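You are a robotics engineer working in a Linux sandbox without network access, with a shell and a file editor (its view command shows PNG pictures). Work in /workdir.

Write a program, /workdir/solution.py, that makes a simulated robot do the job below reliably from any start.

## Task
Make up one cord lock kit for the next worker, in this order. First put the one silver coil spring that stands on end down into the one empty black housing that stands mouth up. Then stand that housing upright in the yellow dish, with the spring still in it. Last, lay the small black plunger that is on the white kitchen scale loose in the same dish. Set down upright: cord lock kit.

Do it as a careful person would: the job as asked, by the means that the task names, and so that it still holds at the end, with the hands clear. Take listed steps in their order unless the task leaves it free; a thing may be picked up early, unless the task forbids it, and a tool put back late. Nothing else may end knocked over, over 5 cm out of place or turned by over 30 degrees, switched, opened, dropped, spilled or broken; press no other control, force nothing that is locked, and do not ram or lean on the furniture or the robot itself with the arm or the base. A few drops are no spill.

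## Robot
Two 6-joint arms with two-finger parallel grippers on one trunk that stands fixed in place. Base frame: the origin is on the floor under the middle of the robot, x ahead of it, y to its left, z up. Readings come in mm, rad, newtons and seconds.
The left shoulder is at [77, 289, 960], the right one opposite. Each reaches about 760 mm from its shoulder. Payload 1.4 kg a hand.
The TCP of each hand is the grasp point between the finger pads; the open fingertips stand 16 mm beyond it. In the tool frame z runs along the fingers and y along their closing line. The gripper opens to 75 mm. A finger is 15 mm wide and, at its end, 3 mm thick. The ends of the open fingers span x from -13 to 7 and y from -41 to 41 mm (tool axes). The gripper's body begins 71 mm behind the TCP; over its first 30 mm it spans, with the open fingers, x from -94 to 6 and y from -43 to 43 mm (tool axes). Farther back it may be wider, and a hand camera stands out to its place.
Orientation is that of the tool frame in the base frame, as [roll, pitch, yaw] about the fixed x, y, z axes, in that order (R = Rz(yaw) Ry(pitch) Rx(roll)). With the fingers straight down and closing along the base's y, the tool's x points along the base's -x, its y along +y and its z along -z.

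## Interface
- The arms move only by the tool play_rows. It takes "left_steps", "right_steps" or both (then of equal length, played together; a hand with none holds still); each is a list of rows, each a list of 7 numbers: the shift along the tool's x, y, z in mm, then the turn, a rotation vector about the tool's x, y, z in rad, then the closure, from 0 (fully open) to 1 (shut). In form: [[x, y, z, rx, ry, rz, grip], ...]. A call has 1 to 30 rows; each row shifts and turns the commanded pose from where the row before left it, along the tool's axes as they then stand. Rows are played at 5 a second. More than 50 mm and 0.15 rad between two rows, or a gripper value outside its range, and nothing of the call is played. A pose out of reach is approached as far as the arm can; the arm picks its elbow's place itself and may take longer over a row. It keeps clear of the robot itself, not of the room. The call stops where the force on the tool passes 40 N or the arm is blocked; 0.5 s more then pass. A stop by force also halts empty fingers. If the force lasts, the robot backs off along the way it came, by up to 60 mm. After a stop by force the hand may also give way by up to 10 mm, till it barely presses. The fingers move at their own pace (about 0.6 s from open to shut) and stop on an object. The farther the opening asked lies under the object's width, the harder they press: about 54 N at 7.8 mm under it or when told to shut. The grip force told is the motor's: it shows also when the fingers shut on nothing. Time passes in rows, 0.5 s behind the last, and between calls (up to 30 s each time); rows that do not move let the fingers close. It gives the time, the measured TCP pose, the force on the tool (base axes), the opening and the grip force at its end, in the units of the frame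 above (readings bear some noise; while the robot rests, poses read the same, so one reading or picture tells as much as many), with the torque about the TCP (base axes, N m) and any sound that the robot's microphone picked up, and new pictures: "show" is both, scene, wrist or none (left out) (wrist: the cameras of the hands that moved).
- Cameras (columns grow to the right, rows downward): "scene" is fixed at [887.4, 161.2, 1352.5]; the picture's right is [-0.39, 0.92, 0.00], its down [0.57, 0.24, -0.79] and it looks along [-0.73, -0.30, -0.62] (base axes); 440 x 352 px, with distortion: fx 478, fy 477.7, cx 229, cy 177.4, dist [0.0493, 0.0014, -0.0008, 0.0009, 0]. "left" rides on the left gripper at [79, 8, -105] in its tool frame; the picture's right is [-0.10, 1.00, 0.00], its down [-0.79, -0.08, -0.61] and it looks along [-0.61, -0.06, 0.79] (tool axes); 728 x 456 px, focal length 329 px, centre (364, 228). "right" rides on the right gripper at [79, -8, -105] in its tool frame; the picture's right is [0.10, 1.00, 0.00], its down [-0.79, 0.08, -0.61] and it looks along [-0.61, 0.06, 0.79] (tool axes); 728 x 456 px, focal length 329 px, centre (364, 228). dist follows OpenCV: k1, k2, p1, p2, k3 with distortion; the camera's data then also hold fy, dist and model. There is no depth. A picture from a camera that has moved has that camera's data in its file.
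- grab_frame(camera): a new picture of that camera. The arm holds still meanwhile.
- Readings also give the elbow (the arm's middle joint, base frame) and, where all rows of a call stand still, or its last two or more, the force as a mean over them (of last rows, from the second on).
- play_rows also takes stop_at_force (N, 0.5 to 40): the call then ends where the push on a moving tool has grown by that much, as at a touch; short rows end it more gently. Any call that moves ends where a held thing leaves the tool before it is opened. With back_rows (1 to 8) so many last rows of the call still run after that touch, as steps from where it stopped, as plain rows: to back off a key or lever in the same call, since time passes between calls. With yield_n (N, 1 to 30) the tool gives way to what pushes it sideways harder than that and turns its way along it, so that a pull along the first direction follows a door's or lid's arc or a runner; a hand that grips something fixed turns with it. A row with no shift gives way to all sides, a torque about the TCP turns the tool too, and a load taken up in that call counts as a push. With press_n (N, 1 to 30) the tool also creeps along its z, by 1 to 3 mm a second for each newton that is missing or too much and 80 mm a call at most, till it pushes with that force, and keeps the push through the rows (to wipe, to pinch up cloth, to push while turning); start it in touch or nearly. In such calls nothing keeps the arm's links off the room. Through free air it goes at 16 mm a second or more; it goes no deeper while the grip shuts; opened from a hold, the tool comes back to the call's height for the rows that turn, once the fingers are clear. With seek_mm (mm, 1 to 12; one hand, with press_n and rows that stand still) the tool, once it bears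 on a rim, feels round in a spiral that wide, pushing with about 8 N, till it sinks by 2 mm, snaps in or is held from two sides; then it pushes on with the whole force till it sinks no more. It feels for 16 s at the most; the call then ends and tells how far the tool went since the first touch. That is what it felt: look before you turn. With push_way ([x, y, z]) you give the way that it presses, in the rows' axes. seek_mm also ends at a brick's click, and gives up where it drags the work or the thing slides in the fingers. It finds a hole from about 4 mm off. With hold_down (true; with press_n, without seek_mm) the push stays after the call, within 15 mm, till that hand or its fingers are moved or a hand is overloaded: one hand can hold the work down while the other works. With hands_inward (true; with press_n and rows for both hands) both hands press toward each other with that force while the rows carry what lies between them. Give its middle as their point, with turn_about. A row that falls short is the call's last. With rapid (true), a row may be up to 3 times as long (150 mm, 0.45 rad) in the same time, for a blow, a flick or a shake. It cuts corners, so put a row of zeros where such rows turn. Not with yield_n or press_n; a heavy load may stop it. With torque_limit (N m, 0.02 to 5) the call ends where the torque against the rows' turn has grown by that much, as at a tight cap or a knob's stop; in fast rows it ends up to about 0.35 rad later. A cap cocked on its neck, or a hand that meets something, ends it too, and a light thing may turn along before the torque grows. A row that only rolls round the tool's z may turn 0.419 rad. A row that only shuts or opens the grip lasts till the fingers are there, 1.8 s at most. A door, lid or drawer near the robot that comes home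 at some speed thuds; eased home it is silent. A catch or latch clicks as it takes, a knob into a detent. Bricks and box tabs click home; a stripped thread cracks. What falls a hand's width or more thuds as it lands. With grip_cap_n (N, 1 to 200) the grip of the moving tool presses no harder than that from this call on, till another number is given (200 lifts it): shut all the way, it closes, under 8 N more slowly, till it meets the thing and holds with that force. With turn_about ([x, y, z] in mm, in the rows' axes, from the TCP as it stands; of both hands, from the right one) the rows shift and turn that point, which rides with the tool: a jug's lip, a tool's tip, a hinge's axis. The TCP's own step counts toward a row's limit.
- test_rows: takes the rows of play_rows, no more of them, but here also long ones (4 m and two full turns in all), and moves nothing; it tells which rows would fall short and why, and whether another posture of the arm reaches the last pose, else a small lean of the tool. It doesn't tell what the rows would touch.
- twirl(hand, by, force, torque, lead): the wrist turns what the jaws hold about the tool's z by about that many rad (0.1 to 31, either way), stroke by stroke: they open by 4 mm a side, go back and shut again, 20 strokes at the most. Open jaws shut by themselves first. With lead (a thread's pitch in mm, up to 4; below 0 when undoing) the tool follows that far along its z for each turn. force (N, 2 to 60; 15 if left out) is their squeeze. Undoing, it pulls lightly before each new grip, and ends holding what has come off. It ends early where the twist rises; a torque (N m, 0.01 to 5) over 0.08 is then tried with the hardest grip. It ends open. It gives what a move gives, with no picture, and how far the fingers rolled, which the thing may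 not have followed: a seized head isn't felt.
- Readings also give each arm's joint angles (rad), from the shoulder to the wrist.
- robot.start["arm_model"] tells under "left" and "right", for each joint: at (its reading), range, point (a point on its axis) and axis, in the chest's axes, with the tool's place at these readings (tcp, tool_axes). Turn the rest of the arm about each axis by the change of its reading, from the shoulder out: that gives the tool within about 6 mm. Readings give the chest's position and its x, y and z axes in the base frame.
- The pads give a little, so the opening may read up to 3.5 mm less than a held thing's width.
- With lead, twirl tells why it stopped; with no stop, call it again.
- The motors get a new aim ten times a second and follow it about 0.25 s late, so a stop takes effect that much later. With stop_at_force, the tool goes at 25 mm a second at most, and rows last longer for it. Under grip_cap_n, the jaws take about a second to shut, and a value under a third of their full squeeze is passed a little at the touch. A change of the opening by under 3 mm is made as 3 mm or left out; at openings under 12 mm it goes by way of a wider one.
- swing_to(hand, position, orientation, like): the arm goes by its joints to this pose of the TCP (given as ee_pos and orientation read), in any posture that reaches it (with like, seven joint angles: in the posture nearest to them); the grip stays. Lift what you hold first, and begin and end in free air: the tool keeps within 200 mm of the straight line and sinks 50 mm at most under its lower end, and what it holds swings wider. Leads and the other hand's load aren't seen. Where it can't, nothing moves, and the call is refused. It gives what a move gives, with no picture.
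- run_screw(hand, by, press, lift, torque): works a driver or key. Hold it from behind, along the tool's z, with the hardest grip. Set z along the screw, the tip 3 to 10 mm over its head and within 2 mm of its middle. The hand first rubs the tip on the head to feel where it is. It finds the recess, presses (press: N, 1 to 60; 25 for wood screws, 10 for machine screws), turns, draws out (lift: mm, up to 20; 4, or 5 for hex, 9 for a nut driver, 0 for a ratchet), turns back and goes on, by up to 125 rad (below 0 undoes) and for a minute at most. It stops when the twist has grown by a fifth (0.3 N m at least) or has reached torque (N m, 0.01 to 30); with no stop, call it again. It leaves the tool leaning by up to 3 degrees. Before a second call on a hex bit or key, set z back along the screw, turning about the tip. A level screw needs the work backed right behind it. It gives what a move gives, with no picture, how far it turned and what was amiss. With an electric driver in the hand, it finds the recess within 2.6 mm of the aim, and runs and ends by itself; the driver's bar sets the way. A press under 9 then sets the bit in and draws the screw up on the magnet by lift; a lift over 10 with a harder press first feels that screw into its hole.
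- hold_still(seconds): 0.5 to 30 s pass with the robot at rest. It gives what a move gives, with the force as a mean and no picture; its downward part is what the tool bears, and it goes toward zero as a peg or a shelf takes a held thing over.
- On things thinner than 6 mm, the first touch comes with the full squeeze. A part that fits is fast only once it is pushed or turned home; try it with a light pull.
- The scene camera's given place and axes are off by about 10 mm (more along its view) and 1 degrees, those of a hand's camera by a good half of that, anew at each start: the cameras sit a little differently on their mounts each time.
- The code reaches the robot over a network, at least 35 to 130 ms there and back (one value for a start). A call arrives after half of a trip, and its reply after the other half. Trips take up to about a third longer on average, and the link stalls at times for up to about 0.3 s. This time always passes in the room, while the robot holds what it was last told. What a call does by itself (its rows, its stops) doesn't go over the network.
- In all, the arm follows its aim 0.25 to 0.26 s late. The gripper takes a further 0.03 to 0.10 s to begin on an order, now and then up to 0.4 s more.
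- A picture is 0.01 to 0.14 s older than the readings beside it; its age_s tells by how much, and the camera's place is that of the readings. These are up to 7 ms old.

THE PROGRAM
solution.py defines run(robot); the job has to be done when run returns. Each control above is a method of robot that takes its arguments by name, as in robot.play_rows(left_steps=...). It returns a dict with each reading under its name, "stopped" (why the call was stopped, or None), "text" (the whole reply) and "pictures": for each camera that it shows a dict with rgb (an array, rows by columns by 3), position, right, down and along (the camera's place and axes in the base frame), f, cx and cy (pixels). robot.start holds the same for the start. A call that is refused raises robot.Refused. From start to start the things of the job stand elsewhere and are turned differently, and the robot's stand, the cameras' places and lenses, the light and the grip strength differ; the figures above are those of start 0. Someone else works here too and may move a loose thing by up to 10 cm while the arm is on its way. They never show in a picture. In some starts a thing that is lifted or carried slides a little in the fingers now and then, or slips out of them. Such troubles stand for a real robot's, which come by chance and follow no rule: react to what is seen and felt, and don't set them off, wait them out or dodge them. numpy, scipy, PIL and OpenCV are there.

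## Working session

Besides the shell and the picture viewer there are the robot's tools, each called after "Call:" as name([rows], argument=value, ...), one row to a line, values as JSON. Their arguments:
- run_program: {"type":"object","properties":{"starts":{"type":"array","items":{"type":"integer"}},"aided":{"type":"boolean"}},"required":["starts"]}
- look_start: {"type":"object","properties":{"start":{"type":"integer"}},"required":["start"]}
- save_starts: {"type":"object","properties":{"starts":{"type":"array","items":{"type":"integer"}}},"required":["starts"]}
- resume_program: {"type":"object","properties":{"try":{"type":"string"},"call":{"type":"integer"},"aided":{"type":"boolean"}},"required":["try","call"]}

Start 0 reads:
clock: 0.0
left_ee_pos: [313.6, 110.6, 944.5]
left_orientation: [-3.135, -0.002, 3.14]
left_contact_force: [0.4, 0.8, -0.8]
left_ft_torque: [-0.01, -0.02, 0.0]
left_width: 74.9
left_finger_force: 0.0
left_joint angles: [0.564, 0.312, 0.0, 1.604, 1.222, 1.564, 0.56]
left_elbow: [145.9, 246.0, 1211.2]
right_ee_pos: [324.6, -224.0, 973.7]
right_orientation: [3.133, 0.003, -3.141]
right_contact_force: [0.4, -1.0, 1.0]
right_ft_torque: [0.02, 0.05, 0.01]
right_width: 74.9
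right_finger_force: 0.1
right_joint angles: [0.237, 0.168, 0.0, 1.669, 1.3, 1.564, 0.237]
right_elbow: [122.0, -285.1, 1220.1]
chest position: [-0.1, 0.1, 959.8]
chest axes: [[1.0, 0.0, 0.0], [0.0, 1.0, 0.0], [0.0, 0.0, 1.0]]
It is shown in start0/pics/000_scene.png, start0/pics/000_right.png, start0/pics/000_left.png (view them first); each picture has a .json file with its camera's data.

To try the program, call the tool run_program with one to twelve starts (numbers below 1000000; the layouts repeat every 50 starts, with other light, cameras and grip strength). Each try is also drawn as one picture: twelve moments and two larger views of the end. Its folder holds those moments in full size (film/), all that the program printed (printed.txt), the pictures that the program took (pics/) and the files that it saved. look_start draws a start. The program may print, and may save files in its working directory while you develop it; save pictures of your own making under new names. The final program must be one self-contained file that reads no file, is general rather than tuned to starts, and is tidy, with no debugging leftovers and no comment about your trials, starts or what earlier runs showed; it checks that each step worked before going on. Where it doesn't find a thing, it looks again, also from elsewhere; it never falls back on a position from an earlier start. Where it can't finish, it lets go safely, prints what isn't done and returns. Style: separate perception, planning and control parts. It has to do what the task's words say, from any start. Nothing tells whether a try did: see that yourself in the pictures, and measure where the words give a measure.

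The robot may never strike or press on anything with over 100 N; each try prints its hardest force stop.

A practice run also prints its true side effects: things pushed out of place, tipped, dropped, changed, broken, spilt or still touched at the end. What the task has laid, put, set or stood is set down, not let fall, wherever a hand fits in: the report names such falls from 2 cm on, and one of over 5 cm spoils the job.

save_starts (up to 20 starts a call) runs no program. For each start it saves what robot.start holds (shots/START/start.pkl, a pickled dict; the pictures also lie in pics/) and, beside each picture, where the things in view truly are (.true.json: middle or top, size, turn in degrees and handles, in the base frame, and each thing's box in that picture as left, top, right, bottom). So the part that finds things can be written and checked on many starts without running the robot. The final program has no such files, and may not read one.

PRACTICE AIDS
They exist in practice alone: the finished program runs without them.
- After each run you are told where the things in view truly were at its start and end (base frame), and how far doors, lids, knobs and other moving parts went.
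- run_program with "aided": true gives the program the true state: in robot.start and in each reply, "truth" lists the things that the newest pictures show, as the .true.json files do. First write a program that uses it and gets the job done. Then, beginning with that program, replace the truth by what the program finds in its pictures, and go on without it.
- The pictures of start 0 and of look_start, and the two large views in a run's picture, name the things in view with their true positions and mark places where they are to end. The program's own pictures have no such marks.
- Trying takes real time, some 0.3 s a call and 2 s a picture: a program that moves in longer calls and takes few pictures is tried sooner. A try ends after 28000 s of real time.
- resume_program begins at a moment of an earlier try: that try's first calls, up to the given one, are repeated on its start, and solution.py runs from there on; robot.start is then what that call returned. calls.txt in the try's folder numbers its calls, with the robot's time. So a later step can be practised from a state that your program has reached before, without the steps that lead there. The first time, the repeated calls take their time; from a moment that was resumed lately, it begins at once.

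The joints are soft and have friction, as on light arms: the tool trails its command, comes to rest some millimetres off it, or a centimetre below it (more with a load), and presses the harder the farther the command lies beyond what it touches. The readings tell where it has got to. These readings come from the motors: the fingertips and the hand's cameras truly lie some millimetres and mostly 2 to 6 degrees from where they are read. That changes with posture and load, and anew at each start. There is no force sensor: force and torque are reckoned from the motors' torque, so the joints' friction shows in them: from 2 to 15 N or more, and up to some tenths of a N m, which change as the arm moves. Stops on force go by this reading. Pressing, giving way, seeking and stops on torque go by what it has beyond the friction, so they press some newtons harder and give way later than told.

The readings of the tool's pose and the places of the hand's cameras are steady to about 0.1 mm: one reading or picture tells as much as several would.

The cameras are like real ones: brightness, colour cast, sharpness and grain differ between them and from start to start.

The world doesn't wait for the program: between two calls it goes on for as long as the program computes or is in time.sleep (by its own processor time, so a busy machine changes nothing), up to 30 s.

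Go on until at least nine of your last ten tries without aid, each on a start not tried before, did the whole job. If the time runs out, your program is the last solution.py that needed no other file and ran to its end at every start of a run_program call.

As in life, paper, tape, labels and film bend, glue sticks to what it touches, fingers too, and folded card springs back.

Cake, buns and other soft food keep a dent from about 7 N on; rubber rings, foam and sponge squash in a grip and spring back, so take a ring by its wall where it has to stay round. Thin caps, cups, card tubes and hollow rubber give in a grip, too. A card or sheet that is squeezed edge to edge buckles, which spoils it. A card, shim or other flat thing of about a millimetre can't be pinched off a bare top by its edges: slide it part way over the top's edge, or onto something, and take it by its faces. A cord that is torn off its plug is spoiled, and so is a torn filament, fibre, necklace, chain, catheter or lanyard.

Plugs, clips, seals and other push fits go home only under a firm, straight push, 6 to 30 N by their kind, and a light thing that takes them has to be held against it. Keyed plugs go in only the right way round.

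```bash
cd /workdir; ls -laR . | head -50; cat start0/pics/*.json; nproc; free -g; python3 -c "import cv2, scipy, numpy; print(cv2.__version__, scipy.__version__, numpy.__version__)"; pip list 2>/dev/null
```

```text
.:
total 16
drwxr-xr-x  4 agent agent 4096 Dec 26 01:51 .
drwxr-xr-x 22 root  root  4096 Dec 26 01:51 ..
drwxr-xr-x  2 agent agent 4096 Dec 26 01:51 pics
drwxr-xr-x  3 agent agent 4096 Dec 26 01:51 start0

./pics:
total 8
drwxr-xr-x 2 agent agent 4096 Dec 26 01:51 .
drwxr-xr-x 4 agent agent 4096 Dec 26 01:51 ..

./start0:
total 12
drwxr-xr-x 3 agent agent 4096 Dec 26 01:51 .
drwxr-xr-x 4 agent agent 4096 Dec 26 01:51 ..
drwxr-xr-x 2 agent agent 4096 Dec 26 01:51 pics

./start0/pics:
total 1020
drwxr-xr-x 2 agent agent   4096 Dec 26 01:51 .
drwxr-xr-x 3 agent agent   4096 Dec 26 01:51 ..
-rw-r--r-- 1 agent agent    198 Jan  1  1970 000_left.json
-rw-r--r-- 1 agent agent 443917 Jan  1  1970 000_left.png
-rw-r--r-- 1 agent agent    196 Jan  1  1970 000_right.json
-rw-r--r-- 1 agent agent 353428 Jan  1  1970 000_right.png
-rw-r--r-- 1 agent agent    274 Jan  1  1970 000_scene.json
-rw-r--r-- 1 agent agent 220914 Jan  1  1970 000_scene.png
{"position": [235.0, 119.5, 1049.5], "right": [0.1011, 0.9949, -0.0058], "down": [0.7869, -0.0764, 0.6124], "along": [0.6088, -0.0665, -0.7906], "f": 328.6, "cx": 364.0, "cy": 228.0, "age_s": 0.022}{"position": [245.7, -233.9, 1077.8], "right": [-0.097, 0.9953, 0.0091], "down": [0.7843, 0.0708, 0.6163], "along": [0.6127, 0.0669, -0.7874], "f": 328.6, "cx": 364.0, "cy": 228.0, "age_s": 0.035}{"position": [887.4, 161.2, 1352.5], "right": [-0.3858, 0.9226, 0.0], "down": [0.5687, 0.2378, -0.7875], "along": [-0.7265, -0.3038, -0.6164], "f": 478.0, "cx": 229.0, "cy": 177.4, "fy": 477.7, "dist": [0.0493, 0.0014, -0.0008, 0.0009, 0],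 "model": "radial", "age_s": 0.024}2
               total        used        free      shared  buff/cache   available
Mem:               3           0           3           0           0           3
Swap:              0           0           0
4.12.0 1.16.1 2.3.5
```

View /workdir/start0/pics/000_scene.png

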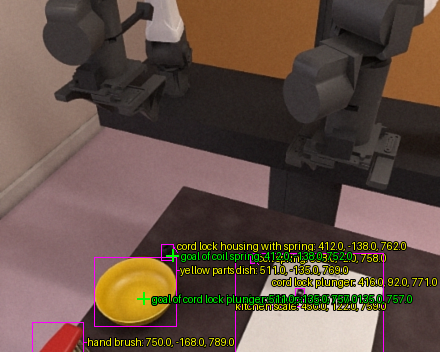

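View /workdir/start0/pics/000_right.png

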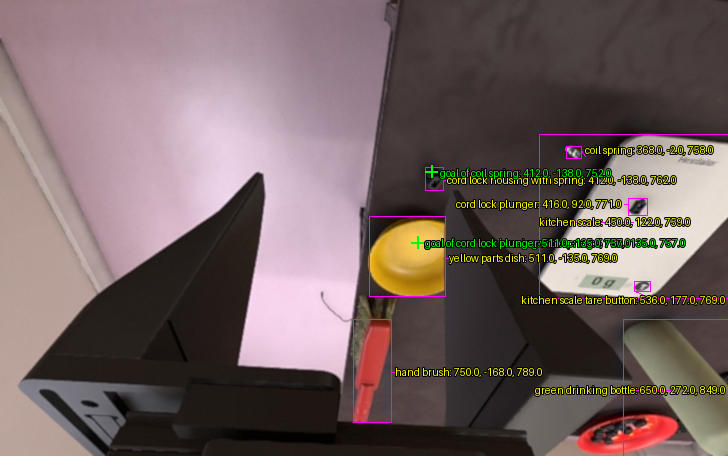

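View /workdir/start0/pics/000_left.png

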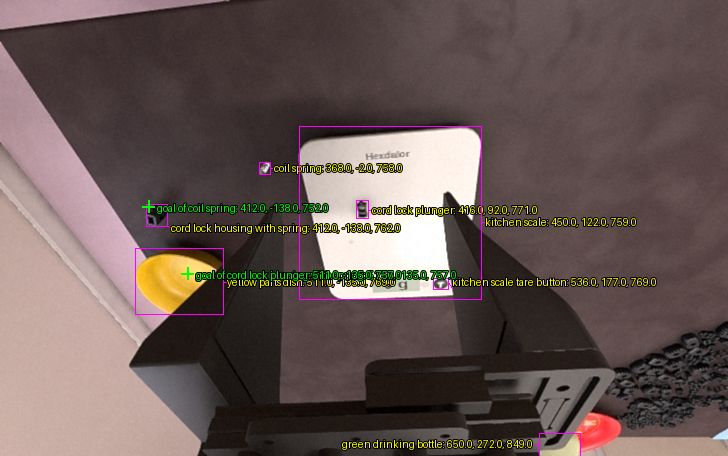

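Call:
save_starts(starts=[0,1,2,3,4,5,6,7,8,9,10,11,12,13,14,15,16,17,18,19])

```text
shots/0: start.pkl, pics/000_scene.true.json, pics/000_right.true.json, pics/000_left.true.json
shots/1: start.pkl, pics/000_scene.true.json, pics/000_right.true.json, pics/000_left.true.json
shots/2: start.pkl, pics/000_scene.true.json, pics/000_right.true.json, pics/000_left.true.json
shots/3: start.pkl, pics/000_scene.true.json, pics/000_right.true.json, pics/000_left.true.json
shots/4: start.pkl, pics/000_scene.true.json, pics/000_right.true.json, pics/000_left.true.json
shots/5: start.pkl, pics/000_scene.true.json, pics/000_right.true.json, pics/000_left.true.json
shots/6: start.pkl, pics/000_scene.true.json, pics/000_right.true.json, pics/000_left.true.json
shots/7: start.pkl, pics/000_scene.true.json, pics/000_right.true.json, pics/000_left.true.json
shots/8: start.pkl, pics/000_scene.true.json, pics/000_right.true.json, pics/000_left.true.json
shots/9: start.pkl, pics/000_scene.true.json, pics/000_right.true.json, pics/000_left.true.json
shots/10: start.pkl, pics/000_scene.true.json, pics/000_right.true.json, pics/000_left.true.json
shots/11: start.pkl, pics/000_scene.true.json, pics/000_right.true.json, pics/000_left.true.json
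shots/12: start.pkl, pics/000_scene.true.json, pics/000_right.true.json, pics/000_left.true.json
shots/13: start.pkl, pics/000_scene.true.json, pics/000_right.true.json, pics/000_left.true.json
shots/14: start.pkl, pics/000_scene.true.json, pics/000_right.true.json, pics/000_left.true.json
shots/15: start.pkl, pics/000_scene.true.json, pics/000_right.true.json, pics/000_left.true.json
shots/16: start.pkl, pics/000_scene.true.json, pics/000_right.true.json, pics/000_left.true.json
shots/17: start.pkl, pics/000_scene.true.json, pics/000_right.true.json, pics/000_left.true.json
shots/18: start.pkl, pics/000_scene.true.json, pics/000_right.true.json, pics/000_left.true.json
shots/19: start.pkl, pics/000_scene.true.json, pics/000_right.true.json, pics/000_left.true.json
```

```bash
cd /workdir; ls shots/0/pics; cat shots/0/pics/000_left.true.json; echo; cat shots/0/pics/000_scene.true.json; echo; python3 -c "
import pickle
d=pickle.load(open('shots/0/start.pkl','rb'))
for k,v in d.items():
    if k=='pictures':
        for c,p in v.items(): print(c,{a:(b if a!='rgb' else b.shape) for a,b in p.items()})
    else: print(k,repr(v))
"
```

```text
000_left.json
000_left.png
000_left.true.json
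000_right.json
000_right.png
000_right.true.json
000_scene.json
000_scene.png
000_scene.true.json
{"time_s": 0.0, "things": [{"name": "coil spring", "centre": [368.0, -2.0, 758.0], "size": [6.0, 6.0, 17.0], "yaw": -159.0, "tilt": 0, "foot_top_z": [750.0, 767.0], "box": [259, 162, 270, 174]}, {"name": "housing pocket", "top": [412.0, -138.0, 752.0], "size": [11.0, 7.0], "yaw": 159.0}, {"name": "cord lock housing with spring", "centre": [412.0, -138.0, 762.0], "size": [19.0, 12.0, 24.0], "yaw": 159.0, "tilt": 0, "foot_top_z": [750.0, 774.0], "box": [146, 204, 167, 226]}, {"name": "yellow dish", "top": [511.0, -135.0, 757.0], "size": [64.0, 64.0], "yaw": -19.0}, {"name": "cord lock plunger", "centre": [416.0, 92.0, 771.0], "size": [11.0, 6.0, 19.0], "yaw": 90.0, "tilt": 90, "foot_top_z": [768.0, 774.0], "box": [356, 200, 368, 218]}, {"name": "kitchen scale", "centre": [450.0, 122.0, 759.0], "size": [170.0, 220.0, 18.0], "yaw": 90.0, "tilt": 0, "foot_top_z": [750.0, 768.0], "box": [299, 126, 481, 299]}, {"name": "kitchen scale tare button", "centre": [536.0, 177.0, 769.0], "handles": [[536.0, 177.0, 771.0]], "moves": "slides", "axis": [0.0, 0.0, -1.0], "now": -0.0, "shut_open": [0.0, 2.0], "box": [433, 278, 448, 289]}, {"name": "yellow parts dish", "centre": [511.0, -135.0, 769.0], "size": [120.0, 117.0, 37.0], "yaw": -19.0, "tilt": 0, "foot_top_z": [750.0, 787.0], "box": [135, 248, 223, 314]}, {"name": "green drinking bottle", "centre": [650.0, 272.0, 849.0], "size": [70.0, 70.0, 198.0], "yaw": 90.0, "tilt": 0, "foot_top_z": [750.0, 948.0], "box": [539, 433, 580, 456]}, {"name": "hand brush", "centre": [750.0, -168.0, 789.0], "size": [284.0, 36.0, 78.0], "yaw": 180.0, "tilt": 0, "foot_top_z": [750.0, 828.0], "handles": [[835.0, -168.0, 813.0]]}]}
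{"time_s": 0.0, "things": [{"name": "coil spring", "centre": [368.0, -2.0, 758.0], "size": [6.0, 6.0, 17.0], "yaw": -159.0, "tilt": 0, "foot_top_z": [750.0, 767.0], "box": [250, 254, 254, 263]}, {"name": "housing pocket", "top": [412.0, -138.0, 752.0], "size": [11.0, 7.0], "yaw": 159.0}, {"name": "cord lock housing with spring", "centre": [412.0, -138.0, 762.0], "size": [19.0, 12.0, 24.0], "yaw": 159.0, "tilt": 0, "foot_top_z": [750.0, 774.0], "box": [161, 244, 173, 260]}, {"name": "yellow dish", "top": [511.0, -135.0, 757.0], "size": [64.0, 64.0], "yaw": -19.0}, {"name": "cord lock plunger", "centre": [416.0, 92.0, 771.0], "size": [11.0, 6.0, 19.0], "yaw": 90.0, "tilt": 90, "foot_top_z": [768.0, 774.0], "box": [295, 288, 304, 300]}, {"name": "kitchen scale", "centre": [450.0, 122.0, 759.0], "size": [170.0, 220.0, 18.0], "yaw": 90.0, "tilt": 0, "foot_top_z": [750.0, 768.0], "box": [235, 253, 383, 360]}, {"name": "kitchen scale tare button", "centre": [536.0, 177.0, 769.0], "handles": [[536.0, 177.0, 771.0]], "moves": "slides", "axis": [0.0, 0.0, -1.0], "now": -0.0, "shut_open": [0.0, 2.0]}, {"name": "yellow parts dish", "centre": [511.0, -135.0, 769.0], "size": [120.0, 117.0, 37.0], "yaw": -19.0, "tilt": 0, "foot_top_z": [750.0, 787.0], "box": [94, 257, 176, 326]}, {"name": "green drinking bottle", "centre": [650.0, 272.0, 849.0], "size": [70.0, 70.0, 198.0], "yaw": 90.0, "tilt": 0, "foot_top_z": [750.0, 948.0]}, {"name": "hand brush", "centre": [750.0, -168.0, 789.0], "size": [284.0, 36.0, 78.0], "yaw": 180.0, "tilt": 0, "foot_top_z": [750.0, 828.0], "handles": [[835.0, -168.0, 813.0]], "box": [32, 322, 83, 361]}]}
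stopped None
text 'clock: 0.0\nleft_ee_pos: [313.6, 110.6, 944.5]\nleft_orientation: [-3.135, -0.002, 3.14]\nleft_contact_force: [0.4, 0.8, -0.8]\nleft_ft_torque: [-0.01, -0.02, 0.0]\nleft_width: 74.9\nleft_finger_force: 0.0\nleft_joint angles: [0.564, 0.312, 0.0, 1.604, 1.222, 1.564, 0.56]\nleft_elbow: [145.9, 246.0, 1211.2]\nright_ee_pos: [324.6, -224.0, 973.7]\nright_orientation: [3.133, 0.003, -3.141]\nright_contact_force: [0.4, -1.0, 1.0]\nright_ft_torque: [0.02, 0.05, 0.01]\nright_width: 74.9\nright_finger_force: 0.1\nright_joint angles: [0.237, 0.168, 0.0, 1.669, 1.3, 1.564, 0.237]\nright_elbow: [122.0, -285.1, 1220.1]\nchest position: [-0.1, 0.1, 959.8]\nchest axes: [[1.0, 0.0, 0.0], [0.0, 1.0, 0.0], [0.0, 0.0, 1.0]]'
clock 0.0
left_ee_pos [313.6, 110.6, 944.5]
left_orientation [-3.135, -0.002, 3.14]
left_contact_force [0.4, 0.8, -0.8]
left_ft_torque [-0.01, -0.02, 0.0]
left_width 74.9
left_finger_force 0.0
left_joint angles [0.564, 0.312, 0.0, 1.604, 1.222, 1.564, 0.56]
left_elbow [145.9, 246.0, 1211.2]
right_ee_pos [324.6, -224.0, 973.7]
right_orientation [3.133, 0.003, -3.141]
right_contact_force [0.4, -1.0, 1.0]
right_ft_torque [0.02, 0.05, 0.01]
right_width 74.9
right_finger_force 0.1
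right_joint angles [0.237, 0.168, 0.0, 1.669, 1.3, 1.564, 0.237]
right_elbow [122.0, -285.1, 1220.1]
chest position [-0.1, 0.1, 959.8]
chest axes [[1.0, 0.0, 0.0], [0.0, 1.0, 0.0], [0.0, 0.0, 1.0]]
scene {'position': array([ 887.4,  161.2, 1352.5]), 'right': array([-0.3858,  0.9226,  0.    ]), 'down': array([ 0.5687,  0.2378, -0.7875]), 'along': array([-0.7265, -0.3038, -0.6164]), 'f': 478.0, 'cx': 229.0, 'cy': 177.4, 'fy': 477.7, 'dist': array([ 0.0493,  0.0014, -0.0008,  0.0009,  0.    ]), 'model': 'radial', 'age_s': 0.024, 'rgb': (352, 440, 3)}
right {'position': array([ 245.7, -233.9, 1077.8]), 'right': array([-0.097 ,  0.9953,  0.0091]), 'down': array([0.7843, 0.0708, 0.6163]), 'along': array([ 0.6127,  0.0669, -0.7874]), 'f': 328.6, 'cx': 364.0, 'cy': 228.0, 'age_s': 0.035, 'rgb': (456, 728, 3)}
left {'position': array([ 235. ,  119.5, 1049.5]), 'right': array([ 0.1011,  0.9949, -0.0058]), 'down': array([ 0.7869, -0.0764,  0.6124]), 'along': array([ 0.6088, -0.0665, -0.7906]), 'f': 328.6, 'cx': 364.0, 'cy': 228.0, 'age_s': 0.022, 'rgb': (456, 728, 3)}
arm_model {'left': {'at': [0.56339, 0.31276, 0.0, 1.60326, 1.22225, 1.56399, 0.56095], 'range': [[-2.58309, 3.01942], [-1.53589, 2.05949], [0.0, 0.0], [0.03491, 3.05433], [-1.53589, 1.53589], [0.03491, 3.10669], [-2.05949, 2.05949]], 'point': [[60.0, 300.0, -40.9], [76.9, 289.3, 0.0], [76.9, 289.3, 0.0], [145.6, 245.9, 251.2], [357.6, 112.0, 224.7], [391.3, 90.8, 150.9], [357.8, 111.6, 115.4]], 'axis': [[0.0, 0.0, -1.0], [0.534, 0.8455, 0.0], [0.0, 0.0, 0.0], [0.534, 0.8455, 0.0], [0.534, 0.8455, 0.0], [0.8455, -0.534, 0.0032], [0.0009, 0.0075, 1.0]], 'slides': [False, False, False, False, False, False, False], 'tcp': [313.7, 110.7, -15.5], 'tool_axes': [[-1.0, 0.0024, 0.0009], [0.0024, 1.0, -0.0075], [-0.0009, -0.0075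, -1.0]]}, 'right': {'at': [0.23771, 0.16808, 0.0, 1.66801, 1.29992, 1.56399, 0.23736], 'range': [[-2.58309, 3.01942], [-1.53589, 2.05949], [0.0, 0.0], [0.03491, 3.05433], [-1.53589, 1.53589], [0.03491, 3.10669], [-2.05949, 2.05949]], 'point': [[60.0, -300.0, -40.9], [79.4, -295.3, 0.0], [79.4, -295.3, 0.0], [122.3, -284.9, 260.3], [367.4, -225.5, 253.9], [406.2, -216.1, 180.2], [367.9, -225.1, 144.7]], 'axis': [[0.0, 0.0, 1.0], [-0.2355, 0.9719, 0.0], [0.0, 0.0, 0.0], [-0.2355, 0.9719, 0.0], [-0.2355, 0.9719, 0.0], [-0.9719, -0.2355, -0.0056], [0.0038, 0.0079, -1.0]], 'slides': [False, False, False, False, False, False, False], 'tcp': [324.4, -224.1, 13.5], 'tool_axes': [[-1.0, -0.0005, -0.0038], [-0.0005, 1.0, 0.0079], [0.0038, 0.0079, -1.0]]}}
```

Call:
save_starts(starts=[20,21,22,23,24,25,26,27,28,29,30,31,32,33,34])

```text
shots/20: start.pkl, pics/000_scene.true.json, pics/000_right.true.json, pics/000_left.true.json
shots/21: start.pkl, pics/000_scene.true.json, pics/000_right.true.json, pics/000_left.true.json
shots/22: start.pkl, pics/000_scene.true.json, pics/000_right.true.json, pics/000_left.true.json
shots/23: start.pkl, pics/000_scene.true.json, pics/000_right.true.json, pics/000_left.true.json
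shots/24: start.pkl, pics/000_scene.true.json, pics/000_right.true.json, pics/000_left.true.json
shots/25: start.pkl, pics/000_scene.true.json, pics/000_right.true.json, pics/000_left.true.json
shots/26: start.pkl, pics/000_scene.true.json, pics/000_right.true.json, pics/000_left.true.json
shots/27: start.pkl, pics/000_scene.true.json, pics/000_right.true.json, pics/000_left.true.json
shots/28: start.pkl, pics/000_scene.true.json, pics/000_right.true.json, pics/000_left.true.json
shots/29: start.pkl, pics/000_scene.true.json, pics/000_right.true.json, pics/000_left.true.json
shots/30: start.pkl, pics/000_scene.true.json, pics/000_right.true.json, pics/000_left.true.json
shots/31: start.pkl, pics/000_scene.true.json, pics/000_right.true.json, pics/000_left.true.json
shots/32: start.pkl, pics/000_scene.true.json, pics/000_right.true.json, pics/000_left.true.json
shots/33: start.pkl, pics/000_scene.true.json, pics/000_right.true.json, pics/000_left.true.json
shots/34: start.pkl, pics/000_scene.true.json, pics/000_right.true.json, pics/000_left.true.json
```

```bash
cd /workdir; cat > summ.py <<'E'
import json,glob,pickle,sys
for s in range(0,35):
    T={}
    for c in ['scene','left','right']:
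        try:
            for t in json.load(open(f'shots/{s}/pics/000_{c}.true.json'))['things']:
                T.setdefault(t['name'],t); 
                if 'box' in t: T[t['name']].setdefault('seen','');T[t['name']]['seen']+=c[0]
        except FileNotFoundError: pass
    if not T: continue
    d=pickle.load(open(f'shots/{s}/start.pkl','rb'))
    print('==',s,d['left_ee_pos'],d['right_ee_pos'],d['chest position'],d['pictures']['scene']['position'], d['pictures']['left']['f'])
    for n,t in T.items():
        if 'button' in n: continue
        print('   ',n,t.get('centre',t.get('top')),t.get('size'),t.get('yaw'),t.get('tilt'),t.get('foot_top_z'),t.get('seen'))
E
python3 summ.py | head -230
```

```text
== 0 [313.6, 110.6, 944.5] [324.6, -224.0, 973.7] [-0.1, 0.1, 959.8] [ 887.4  161.2 1352.5] 328.6
    coil spring [368.0, -2.0, 758.0] [6.0, 6.0, 17.0] -159.0 0 [750.0, 767.0] slr
    housing pocket [412.0, -138.0, 752.0] [11.0, 7.0] 159.0 None None None
    cord lock housing with spring [412.0, -138.0, 762.0] [19.0, 12.0, 24.0] 159.0 0 [750.0, 774.0] slr
    yellow dish [511.0, -135.0, 757.0] [64.0, 64.0] -19.0 None None None
    cord lock plunger [416.0, 92.0, 771.0] [11.0, 6.0, 19.0] 90.0 90 [768.0, 774.0] slr
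    kitchen scale [450.0, 122.0, 759.0] [170.0, 220.0, 18.0] 90.0 0 [750.0, 768.0] slr
    yellow parts dish [511.0, -135.0, 769.0] [120.0, 117.0, 37.0] -19.0 0 [750.0, 787.0] slr
    green drinking bottle [650.0, 272.0, 849.0] [70.0, 70.0, 198.0] 90.0 0 [750.0, 948.0] lr
    hand brush [750.0, -168.0, 789.0] [284.0, 36.0, 78.0] 180.0 0 [750.0, 828.0] sr
== 1 [323.2, 89.1, 944.1] [347.1, -187.8, 944.0] [0.0, -0.1, 960.1] [ 847.1  154.4 1385.5] 328.6
    coil spring [468.0, -225.0, 758.0] [6.0, 6.0, 17.0] -161.0 0 [750.0, 767.0] slr
    housing pocket [393.0, -80.0, 752.0] [11.0, 7.0] -117.0 None None None
    cord lock housing with spring [393.0, -80.0, 762.0] [19.0, 12.0, 24.0] -117.0 0 [750.0, 774.0] slr
    yellow dish [533.0, -80.0, 757.0] [64.0, 64.0] 167.0 None None None
    cord lock plunger [481.0, 70.0, 771.0] [11.0, 6.0, 19.0] 90.0 90 [768.0, 774.0] slr
    kitchen scale [515.0, 100.0, 759.0] [170.0, 220.0, 18.0] 90.0 0 [750.0, 768.0] slr
    yellow parts dish [533.0, -80.0, 769.0] [120.0, 117.0, 37.0] 167.0 0 [750.0, 787.0] slr
    green drinking bottle [715.0, 250.0, 849.0] [70.0, 70.0, 198.0] 90.0 0 [750.0, 948.0] r
== 2 [321.2, 227.7, 944.1] [272.0, -25.6, 944.0] [-0.0, 0.1, 960.0] [ 857.3  674.9 1159.6] 328.6
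    coil spring [371.0, -29.0, 758.0] [6.0, 6.0, 17.0] 141.0 0 [750.0, 767.0] lr
    housing pocket [456.0, 94.0, 752.0] [11.0, 7.0] -141.0 None None None
    cord lock housing with spring [456.0, 94.0, 762.0] [19.0, 12.0, 24.0] -141.0 0 [750.0, 774.0] s
    yellow dish [660.0, 175.0, 757.0] [64.0, 64.0] 138.0 None None None
    cord lock plunger [416.0, 237.0, 771.0] [11.0, 6.0, 19.0] 90.0 90 [768.0, 774.0] slr
    kitchen scale [450.0, 267.0, 759.0] [170.0, 220.0, 18.0] 90.0 0 [750.0, 768.0] slr
    bottle cap [650.0, 417.0, 940.0] [50.0, 50.0, 22.0] 90.0 0 [929.0, 951.0] s
    yellow parts dish [660.0, 175.0, 769.0] [120.0, 117.0, 37.0] 138.0 0 [750.0, 787.0] slr
    green drinking bottle [650.0, 417.0, 849.0] [70.0, 70.0, 198.0] 90.0 0 [750.0, 948.0] slr
== 3 [270.3, 27.4, 946.4] [300.5, -255.4, 993.7] [-0.1, -0.2, 960.0] [ 335.3 -110.7 1674.1] 328.6
    coil spring [475.0, -201.0, 758.0] [6.0, 6.0, 17.0] 179.0 0 [750.0, 767.0] r
    housing pocket [447.0, -139.0, 752.0] [11.0, 7.0] -134.0 None None None
    cord lock housing with spring [447.0, -139.0, 762.0] [19.0, 12.0, 24.0] -134.0 0 [750.0, 774.0] s
    yellow dish [672.0, -126.0, 757.0] [64.0, 64.0] 67.0 None None None
    cord lock plunger [416.0, -1.0, 771.0] [11.0, 6.0, 19.0] 90.0 90 [768.0, 774.0] slr
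    kitchen scale [450.0, 29.0, 759.0] [170.0, 220.0, 18.0] 90.0 0 [750.0, 768.0] slr
    bottle cap [650.0, 179.0, 940.0] [50.0, 50.0, 22.0] 90.0 0 [929.0, 951.0] r
    green drinking bottle [650.0, 179.0, 849.0] [70.0, 70.0, 198.0] 90.0 0 [750.0, 948.0] sr
== 4 [338.8, 199.3, 943.3] [261.4, -80.5, 999.4] [-0.0, 0.0, 960.1] [ 645.9 -397.8 1489.9] 328.6
    coil spring [298.0, -83.0, 758.0] [6.0, 6.0, 17.0] 163.0 0 [750.0, 767.0] lr
    housing pocket [370.0, -25.0, 752.0] [11.0, 7.0] -58.0 None None None
    cord lock housing with spring [370.0, -25.0, 762.0] [19.0, 12.0, 24.0] -58.0 0 [750.0, 774.0] slr
    yellow dish [606.0, 93.0, 757.0] [64.0, 64.0] -145.0 None None None
    cord lock plunger [366.0, 175.0, 771.0] [11.0, 6.0, 19.0] 90.0 90 [768.0, 774.0] slr
    kitchen scale [400.0, 205.0, 759.0] [170.0, 220.0, 18.0] 90.0 0 [750.0, 768.0] slr
    bottle cap [600.0, 355.0, 940.0] [50.0, 50.0, 22.0] 90.0 0 [929.0, 951.0] s
    green drinking bottle [600.0, 355.0, 849.0] [70.0, 70.0, 198.0] 90.0 0 [750.0, 948.0] slr
    yellow parts dish [606.0, 93.0, 769.0] [120.0, 117.0, 37.0] -145.0 0 [750.0, 787.0] slr
    hand brush [700.0, -85.0, 789.0] [284.0, 36.0, 78.0] 180.0 0 [750.0, 828.0] slr
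== 5 [361.4, 237.2, 975.3] [366.9, -461.6, 943.2] [0.0, -0.0, 960.0] [ 558.  -361.8 1709.4] 328.6
    coil spring [411.0, -25.0, 758.0] [6.0, 6.0, 17.0] 45.0 0 [750.0, 767.0] l
    housing pocket [368.0, 61.0, 752.0] [11.0, 7.0] 133.0 None None None
    cord lock housing with spring [368.0, 61.0, 762.0] [19.0, 12.0, 24.0] 133.0 0 [750.0, 774.0] sl
    yellow dish [610.0, 123.0, 757.0] [64.0, 64.0] -60.0 None None None
    cord lock plunger [366.0, 240.0, 771.0] [11.0, 6.0, 19.0] 90.0 90 [768.0, 774.0] sl
    kitchen scale [400.0, 270.0, 759.0] [170.0, 220.0, 18.0] 90.0 0 [750.0, 768.0] sl
    bottle cap [600.0, 420.0, 940.0] [50.0, 50.0, 22.0] 90.0 0 [929.0, 951.0] sl
    green drinking bottle [600.0, 420.0, 849.0] [70.0, 70.0, 198.0] 90.0 0 [750.0, 948.0] sl
    yellow parts dish [610.0, 123.0, 769.0] [120.0, 117.0, 37.0] -60.0 0 [750.0, 787.0] sl
    hand brush [700.0, -20.0, 789.0] [284.0, 36.0, 78.0] 180.0 0 [750.0, 828.0] slr
== 6 [263.4, 74.3, 988.7] [295.9, -154.8, 993.5] [-0.0, -0.2, 960.1] [ 838.2  384.3 1412.7] 328.6
    coil spring [438.0, -34.0, 758.0] [6.0, 6.0, 17.0] 93.0 0 [750.0, 767.0] r
    housing pocket [370.0, -138.0, 752.0] [11.0, 7.0] 154.0 None None None
    cord lock housing with spring [370.0, -138.0, 762.0] [19.0, 12.0, 24.0] 154.0 0 [750.0, 774.0] slr
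    yellow dish [644.0, -17.0, 757.0] [64.0, 64.0] 128.0 None None None
    cord lock plunger [384.0, 120.0, 771.0] [11.0, 6.0, 19.0] 90.0 90 [768.0, 774.0] slr
    kitchen scale [418.0, 150.0, 759.0] [170.0, 220.0, 18.0] 90.0 0 [750.0, 768.0] slr
    bottle cap [618.0, 300.0, 940.0] [50.0, 50.0, 22.0] 90.0 0 [929.0, 951.0] r
    hand brush [718.0, -140.0, 789.0] [284.0, 36.0, 78.0] 180.0 0 [750.0, 828.0] sr
    green drinking bottle [618.0, 300.0, 849.0] [70.0, 70.0, 198.0] 90.0 0 [750.0, 948.0] r
    yellow parts dish [644.0, -17.0, 769.0] [120.0, 117.0, 37.0] 128.0 0 [750.0, 787.0] slr
== 7 [259.2, 82.8, 1006.0] [258.8, -463.6, 1006.3] [-0.2, 0.2, 960.0] [ 475.2 -367.8 1737.4] 328.6
    coil spring [420.0, -108.0, 758.0] [6.0, 6.0, 17.0] -110.0 0 [750.0, 767.0] lr
    housing pocket [366.0, -59.0, 752.0] [11.0, 7.0] -128.0 None None None
    cord lock housing with spring [366.0, -59.0, 762.0] [19.0, 12.0, 24.0] -128.0 0 [750.0, 774.0] slr
    yellow dish [667.0, 24.0, 757.0] [64.0, 64.0] -68.0 None None None
    cord lock plunger [416.0, 170.0, 771.0] [11.0, 6.0, 19.0] 90.0 90 [768.0, 774.0] sl
    kitchen scale [450.0, 200.0, 759.0] [170.0, 220.0, 18.0] 90.0 0 [750.0, 768.0] sl
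== 8 [268.3, 47.4, 945.0] [329.4, -216.2, 998.6] [0.1, -0.0, 960.0] [1035.   192.5 1335.4] 328.6
    coil spring [344.0, -158.0, 758.0] [6.0, 6.0, 17.0] -25.0 0 [750.0, 767.0] lr
    housing pocket [456.0, -158.0, 752.0] [11.0, 7.0] -114.0 None None None
    cord lock housing with spring [456.0, -158.0, 762.0] [19.0, 12.0, 24.0] -114.0 0 [750.0, 774.0] slr
    yellow dish [681.0, -128.0, 757.0] [64.0, 64.0] 164.0 None None None
    cord lock plunger [416.0, 11.0, 771.0] [11.0, 6.0, 19.0] 90.0 90 [768.0, 774.0] slr
    kitchen scale [450.0, 41.0, 759.0] [170.0, 220.0, 18.0] 90.0 0 [750.0, 768.0] slr
    bottle cap [650.0, 191.0, 940.0] [50.0, 50.0, 22.0] 90.0 0 [929.0, 951.0] sr
    green drinking bottle [650.0, 191.0, 849.0] [70.0, 70.0, 198.0] 90.0 0 [750.0, 948.0] slr
    yellow parts dish [681.0, -128.0, 769.0] [120.0, 117.0, 37.0] 164.0 0 [750.0, 787.0] slr
    hand brush [750.0, -249.0, 789.0] [284.0, 36.0, 78.0] 180.0 0 [750.0, 828.0] sr
== 9 [263.3, 78.8, 1007.6] [276.3, -186.2, 1010.9] [0.0, 0.1, 960.1] [ 831.1  475.1 1400.4] 328.6
    coil spring [385.0, -95.0, 758.0] [6.0, 6.0, 17.0] -89.0 0 [750.0, 767.0] lr
    housing pocket [455.0, -111.0, 752.0] [11.0, 7.0] 145.0 None None None
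    cord lock housing with spring [455.0, -111.0, 762.0] [19.0, 12.0, 24.0] 145.0 0 [750.0, 774.0] slr
    yellow dish [725.0, -35.0, 757.0] [64.0, 64.0] 9.0 None None None
    cord lock plunger [537.0, 120.0, 771.0] [11.0, 6.0, 19.0] 90.0 90 [768.0, 774.0] sl
    kitchen scale [571.0, 150.0, 759.0] [170.0, 220.0, 18.0] 90.0 0 [750.0, 768.0] slr
== 10 [351.1, 179.7, 944.3] [312.2, -116.2, 944.5] [-0.0, 0.0, 960.0] [ 859.5  -98.6 1404.8] 328.6
    coil spring [309.0, -165.0, 758.0] [6.0, 6.0, 17.0] -37.0 0 [750.0, 767.0] r
    housing pocket [360.0, 88.0, 752.0] [11.0, 7.0] 114.0 None None None
    cord lock housing with spring [360.0, 88.0, 762.0] [19.0, 12.0, 24.0] 114.0 0 [750.0, 774.0] slr
    yellow dish [501.0, -73.0, 757.0] [64.0, 64.0] -99.0 None None None
    cord lock plunger [396.0, 170.0, 771.0] [11.0, 6.0, 19.0] 90.0 90 [768.0, 774.0] slr
    kitchen scale [430.0, 200.0, 759.0] [170.0, 220.0, 18.0] 90.0 0 [750.0, 768.0] slr
    yellow parts dish [501.0, -73.0, 769.0] [120.0, 117.0, 37.0] -99.0 0 [750.0, 787.0] slr
    bottle cap [630.0, 350.0, 940.0] [50.0, 50.0, 22.0] 90.0 0 [929.0, 951.0] l
    green drinking bottle [630.0, 350.0, 849.0] [70.0, 70.0, 198.0] 90.0 0 [750.0, 948.0] r
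    hand brush [730.0, -90.0, 789.0] [284.0, 36.0, 78.0] 180.0 0 [750.0, 828.0] sr
== 11 [338.0, 203.2, 985.6] [263.3, -66.9, 989.7] [-0.1, -0.2, 959.8] [ 957.2  271.1 1369.2] 328.6
    coil spring [344.0, -36.0, 758.0] [6.0, 6.0, 17.0] 19.0 0 [750.0, 767.0] lr
    housing pocket [510.0, 30.0, 752.0] [11.0, 7.0] 90.0 None None None
    cord lock housing with spring [510.0, 30.0, 762.0] [19.0, 12.0, 24.0] 90.0 0 [750.0, 774.0] sr
    yellow dish [607.0, 25.0, 757.0] [64.0, 64.0] -158.0 None None None
    cord lock plunger [496.0, 170.0, 771.0] [11.0, 6.0, 19.0] 90.0 90 [768.0, 774.0] sl
    kitchen scale [530.0, 200.0, 759.0] [170.0, 220.0, 18.0] 90.0 0 [750.0, 768.0] slr
    yellow parts dish [607.0, 25.0, 769.0] [120.0, 117.0, 37.0] -158.0 0 [750.0, 787.0] slr
    green drinking bottle [730.0, 350.0, 849.0] [70.0, 70.0, 198.0] 90.0 0 [750.0, 948.0] lr
== 12 [324.4, 74.8, 945.5] [311.8, -240.9, 1025.5] [0.1, 0.2, 960.0] [ 153.8 -659.5 1324.1] 328.6
    coil spring [417.0, -170.0, 758.0] [6.0, 6.0, 17.0] 151.0 0 [750.0, 767.0] slr
    housing pocket [412.0, -116.0, 752.0] [11.0, 7.0] -42.0 None None None
    cord lock housing with spring [412.0, -116.0, 762.0] [19.0, 12.0, 24.0] -42.0 0 [750.0, 774.0] slr
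    yellow dish [549.0, -117.0, 757.0] [64.0, 64.0] -77.0 None None None
    cord lock plunger [366.0, 30.0, 771.0] [11.0, 6.0, 19.0] 90.0 90 [768.0, 774.0] slr
    kitchen scale [400.0, 60.0, 759.0] [170.0, 220.0, 18.0] 90.0 0 [750.0, 768.0] slr
    bottle cap [600.0, 210.0, 940.0] [50.0, 50.0, 22.0] 90.0 0 [929.0, 951.0] lr
    green drinking bottle [600.0, 210.0, 849.0] [70.0, 70.0, 198.0] 90.0 0 [750.0, 948.0] slr
    yellow parts dish [549.0, -117.0, 769.0] [120.0, 117.0, 37.0] -77.0 0 [750.0, 787.0] slr
    hand brush [700.0, -230.0, 789.0] [284.0, 36.0, 78.0] 180.0 0 [750.0, 828.0] slr
== 13 [273.7, 8.7, 971.5] [294.2, -262.2, 1014.4] [0.1, -0.1, 960.0] [ 751.7 -150.3 1479.5] 328.6
    coil spring [339.0, -188.0, 758.0] [6.0, 6.0, 17.0] -153.0 0 [750.0, 767.0] lr
    housing pocket [292.0, -156.0, 752.0] [11.0, 7.0] -152.0 None None None
    cord lock housing with spring [292.0, -156.0, 762.0] [19.0, 12.0, 24.0] -152.0 0 [750.0, 774.0] slr
    yellow dish [437.0, -185.0, 757.0] [64.0, 64.0] 13.0 None None None
    cord lock plunger [357.0, 70.0, 771.0] [11.0, 6.0, 19.0] 90.0 90 [768.0, 774.0] slr
    kitchen scale [391.0, 100.0, 759.0] [170.0, 220.0, 18.0] 90.0 0 [750.0, 768.0] slr
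    yellow parts dish [437.0, -185.0, 769.0] [120.0, 117.0, 37.0] 13.0 0 [750.0, 787.0] slr
    bottle cap [591.0, 250.0, 940.0] [50.0, 50.0, 22.0] 90.0 0 [929.0, 951.0] l
    green drinking bottle [591.0, 250.0, 849.0] [70.0, 70.0, 198.0] 90.0 0 [750.0, 948.0] slr
    hand brush [691.0, -190.0, 789.0] [284.0, 36.0, 78.0] 180.0 0 [750.0, 828.0] slr
== 14 [260.6, 78.4, 984.9] [332.7, -212.1, 972.4] [0.1, 0.0, 960.0] [ 798.8 -395.1 1504.5] 328.6
    coil spring [458.0, -169.0, 758.0] [6.0, 6.0, 17.0] -61.0 0 [750.0, 767.0] slr
    housing pocket [446.0, -63.0, 752.0] [11.0, 7.0] 61.0 None None None
    cord lock housing with spring [446.0, -63.0, 762.0] [19.0, 12.0, 24.0] 61.0 0 [750.0, 774.0] sr
    yellow dish [718.0, -25.0, 757.0] [64.0, 64.0] -168.0 None None None
    cord lock plunger [561.0, 120.0, 771.0] [11.0, 6.0, 19.0] 90.0 90 [768.0, 774.0] slr
    kitchen scale [595.0, 150.0, 759.0] [170.0, 220.0, 18.0] 90.0 0 [750.0, 768.0] slr
== 15 [349.9, 184.6, 944.8] [317.2, -102.3, 944.4] [-0.1, -0.1, 960.0] [ 850.4  135.4 1391.2] 328.6
    coil spring [355.0, 83.0, 758.0] [6.0, 6.0, 17.0] -72.0 0 [750.0, 767.0] slr
    housing pocket [415.0, 101.0, 752.0] [11.0, 7.0] -150.0 None None None
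    cord lock housing with spring [415.0, 101.0, 762.0] [19.0, 12.0, 24.0] -150.0 0 [750.0, 774.0] slr
    yellow dish [358.0, -168.0, 757.0] [64.0, 64.0] 96.0 None None None
    cord lock plunger [520.0, -24.0, 771.0] [11.0, 6.0, 19.0] 0.0 90 [768.0, 774.0] slr
    yellow parts dish [358.0, -168.0, 769.0] [120.0, 117.0, 37.0] 96.0 0 [750.0, 787.0] slr
    hand brush [260.0, -358.0, 789.0] [284.0, 36.0, 78.0] 90.0 0 [750.0, 828.0] sr
    kitchen scale [550.0, -58.0, 759.0] [170.0, 220.0, 18.0] 0.0 0 [750.0, 768.0] slr
    white parts dish [520.0, -330.0, 769.0] [120.0, 117.0, 37.0] 0.0 0 [750.0, 787.0] sr
    green drinking bottle [700.0, -258.0, 849.0] [70.0, 70.0, 198.0] 0.0 0 [750.0, 948.0] l
== 16 [260.3, 80.9, 985.6] [352.7, -175.3, 944.2] [-0.0, -0.0, 960.1] [ 803.2 -495.1 1408. ] 328.6
    coil spring [426.0, -119.0, 758.0] [6.0, 6.0, 17.0] -59.0 0 [750.0, 767.0] slr
    housing pocket [559.0, -20.0, 752.0] [11.0, 7.0] 90.0 None None None
    cord lock housing with spring [559.0, -20.0, 762.0] [19.0, 12.0, 24.0] 90.0 0 [750.0, 774.0] sl
    yellow dish [702.0, -33.0, 757.0] [64.0, 64.0] -79.0 None None None
    cord lock plunger [545.0, 120.0, 771.0] [11.0, 6.0, 19.0] 90.0 90 [768.0, 774.0] slr
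    kitchen scale [579.0, 150.0, 759.0] [170.0, 220.0, 18.0] 90.0 0 [750.0, 768.0] slr
    yellow parts dish [702.0, -33.0, 769.0] [120.0, 117.0, 37.0] -79.0 0 [750.0, 787.0] slr
== 17 [301.6, 144.2, 1021.0] [328.5, -521.3, 944.4] [-0.2, 0.1, 960.1] [1233.7  196.8 1146.7] 328.6
    coil spring [429.0, -93.0, 758.0] [6.0, 6.0, 17.0] -10.0 0 [750.0, 767.0] l
    housing pocket [431.0, -64.0, 752.0] [11.0, 7.0] 102.0 None None None
    cord lock housing with spring [431.0, -64.0, 762.0] [19.0, 12.0, 24.0] 102.0 0 [750.0, 774.0] sl
    yellow dish [727.0, 67.0, 757.0] [64.0, 64.0] 101.0 None None None
    cord lock plunger [458.0, 170.0, 771.0] [11.0, 6.0, 19.0] 90.0 90 [768.0, 774.0] sl
    kitchen scale [492.0, 200.0, 759.0] [170.0, 220.0, 18.0] 90.0 0 [750.0, 768.0] sl
== 18 [314.4, 116.1, 966.8] [290.7, -163.5, 1007.1] [0.1, 0.0, 960.2] [ 943.   -42.5 1382.6] 328.6
    coil spring [368.0, -137.0, 758.0] [6.0, 6.0, 17.0] 21.0 0 [750.0, 767.0] lr
    housing pocket [385.0, -39.0, 752.0] [11.0, 7.0] -98.0 None None None
    cord lock housing with spring [385.0, -39.0, 762.0] [19.0, 12.0, 24.0] -98.0 0 [750.0, 774.0] slr
    yellow dish [576.0, -37.0, 757.0] [64.0, 64.0] 8.0 None None None
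    cord lock plunger [366.0, 127.0, 771.0] [11.0, 6.0, 19.0] 90.0 90 [768.0, 774.0] slr
    kitchen scale [400.0, 157.0, 759.0] [170.0, 220.0, 18.0] 90.0 0 [750.0, 768.0] slr
    bottle cap [600.0, 307.0, 940.0] [50.0, 50.0, 22.0] 90.0 0 [929.0, 951.0] sr
    yellow parts dish [576.0, -37.0, 769.0] [120.0, 117.0, 37.0] 8.0 0 [750.0, 787.0] slr
    green drinking bottle [600.0, 307.0, 849.0] [70.0, 70.0, 198.0] 90.0 0 [750.0, 948.0] slr
    hand brush [700.0, -133.0, 789.0] [284.0, 36.0, 78.0] 180.0 0 [750.0, 828.0] slr
== 19 [326.2, 67.2, 945.2] [329.0, -217.3, 1004.1] [-0.0, -0.2, 960.0] [ 941.7  295.4 1323.4] 328.6
    coil spring [402.0, -263.0, 758.0] [6.0, 6.0, 17.0] 117.0 0 [750.0, 767.0] lr
    housing pocket [429.0, -17.0, 752.0] [11.0, 7.0] 169.0 None None None
    cord lock housing with spring [429.0, -17.0, 762.0] [19.0, 12.0, 24.0] 169.0 0 [750.0, 774.0] slr
    yellow dish [652.0, -78.0, 757.0] [64.0, 64.0] -152.0 None None None
    cord lock plunger [490.0, 70.0, 771.0] [11.0, 6.0, 19.0] 90.0 90 [768.0, 774.0] slr
    kitchen scale [524.0, 100.0, 759.0] [170.0, 220.0, 18.0] 90.0 0 [750.0, 768.0] slr
    yellow parts dish [652.0, -78.0, 769.0] [120.0, 117.0, 37.0] -152.0 0 [750.0, 787.0] slr
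    bottle cap [724.0, 250.0, 940.0] [50.0, 50.0, 22.0] 90.0 0 [929.0, 951.0] r
== 20 [351.3, 180.7, 944.1] [258.4, -84.9, 989.8] [-0.0, -0.1, 959.9] [ 996.1  246.1 1300.2] 328.6
    coil spring [365.0, -75.0, 758.0] [6.0, 6.0, 17.0] -72.0 0 [750.0, 767.0] lr
    housing pocket [328.0, -21.0, 752.0] [11.0, 7.0] -9.0 None None None
    cord lock housing with spring [328.0, -21.0, 762.0] [19.0, 12.0, 24.0] -9.0 0 [750.0, 774.0] slr
    yellow dish [594.0, -24.0, 757.0] [64.0, 64.0] 171.0 None None None
    cord lock plunger [419.0, 120.0, 771.0] [11.0, 6.0, 19.0] 90.0 90 [768.0, 774.0] slr
    kitchen scale [453.0, 150.0, 759.0] [170.0, 220.0, 18.0] 90.0 0 [750.0, 768.0] slr
    bottle cap [653.0, 300.0, 940.0] [50.0, 50.0, 22.0] 90.0 0 [929.0, 951.0] s
    green drinking bottle [653.0, 300.0, 849.0] [70.0, 70.0, 198.0] 90.0 0 [750.0, 948.0] slr
    yellow parts dish [594.0, -24.0, 769.0] [120.0, 117.0, 37.0] 171.0 0 [750.0, 787.0] slr
== 21 [325.4, 70.9, 945.5] [283.1, -273.2, 943.4] [-0.1, -0.1, 960.1] [ 997.3  150.4 1299.7] 328.6
    coil spring [349.0, -201.0, 758.0] [6.0, 6.0, 17.0] -158.0 0 [750.0, 767.0] lr
    housing pocket [324.0, -156.0, 752.0] [11.0, 7.0] -38.0 None None None
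    cord lock housing with spring [324.0, -156.0, 762.0] [19.0, 12.0, 24.0] -38.0 0 [750.0, 774.0] slr
    yellow dish [630.0, -69.0, 757.0] [64.0, 64.0] -87.0 None None None
    cord lock plunger [366.0, 44.0, 771.0] [11.0, 6.0, 19.0] 90.0 90 [768.0, 774.0] slr
    kitchen scale [400.0, 74.0, 759.0] [170.0, 220.0, 18.0] 90.0 0 [750.0, 768.0] slr
    bottle cap [600.0, 224.0, 940.0] [50.0, 50.0, 22.0] 90.0 0 [929.0, 951.0] s
    green drinking bottle [600.0, 224.0, 849.0] [70.0, 70.0, 198.0] 90.0 0 [750.0, 948.0] slr
    yellow parts dish [630.0, -69.0, 769.0] [120.0, 117.0, 37.0] -87.0 0 [750.0, 787.0] slr
    hand brush [700.0, -216.0, 789.0] [284.0, 36.0, 78.0] 180.0 0 [750.0, 828.0] slr
== 22 [265.5, 66.7, 1006.7] [302.4, -141.3, 977.3] [0.0, -0.0, 960.0] [ 621.7  516.2 1419.9] 328.6
    coil spring [511.0, -130.0, 758.0] [6.0, 6.0, 17.0] 90.0 0 [750.0, 767.0] r
    housing pocket [425.0, -85.0, 752.0] [11.0, 7.0] 152.0 None None None
    cord lock housing with spring [425.0, -85.0, 762.0] [19.0, 12.0, 24.0] 152.0 0 [750.0, 774.0] sr
    yellow dish [669.0, -76.0, 757.0] [64.0, 64.0] -22.0 None None None
    cord lock plunger [547.0, 70.0, 771.0] [11.0, 6.0, 19.0] 90.0 90 [768.0, 774.0] sl
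    kitchen scale [581.0, 100.0, 759.0] [170.0, 220.0, 18.0] 90.0 0 [750.0, 768.0] slr
    yellow parts dish [669.0, -76.0, 769.0] [120.0, 117.0, 37.0] -22.0 0 [750.0, 787.0] slr
== 23 [365.0, 148.5, 944.3] [300.7, -138.6, 1000.0] [0.0, -0.0, 959.9] [ 855.5  252.2 1336.6] 328.6
    coil spring [364.0, -119.0, 758.0] [6.0, 6.0, 17.0] 72.0 0 [750.0, 767.0] lr
    housing pocket [383.0, 52.0, 752.0] [11.0, 7.0] 62.0 None None None
    cord lock housing with spring [383.0, 52.0, 762.0] [19.0, 12.0, 24.0] 62.0 0 [750.0, 774.0] slr
    yellow dish [492.0, 8.0, 757.0] [64.0, 64.0] -146.0 None None None
    cord lock plunger [405.0, 170.0, 771.0] [11.0, 6.0, 19.0] 90.0 90 [768.0, 774.0] slr
    kitchen scale [439.0, 200.0, 759.0] [170.0, 220.0, 18.0] 90.0 0 [750.0, 768.0] slr
    yellow parts dish [492.0, 8.0, 769.0] [120.0, 117.0, 37.0] -146.0 0 [750.0, 787.0] slr
    bottle cap [639.0, 350.0, 940.0] [50.0, 50.0, 22.0] 90.0 0 [929.0, 951.0] l
    green drinking bottle [639.0, 350.0, 849.0] [70.0, 70.0, 198.0] 90.0 0 [750.0, 948.0] lr
```

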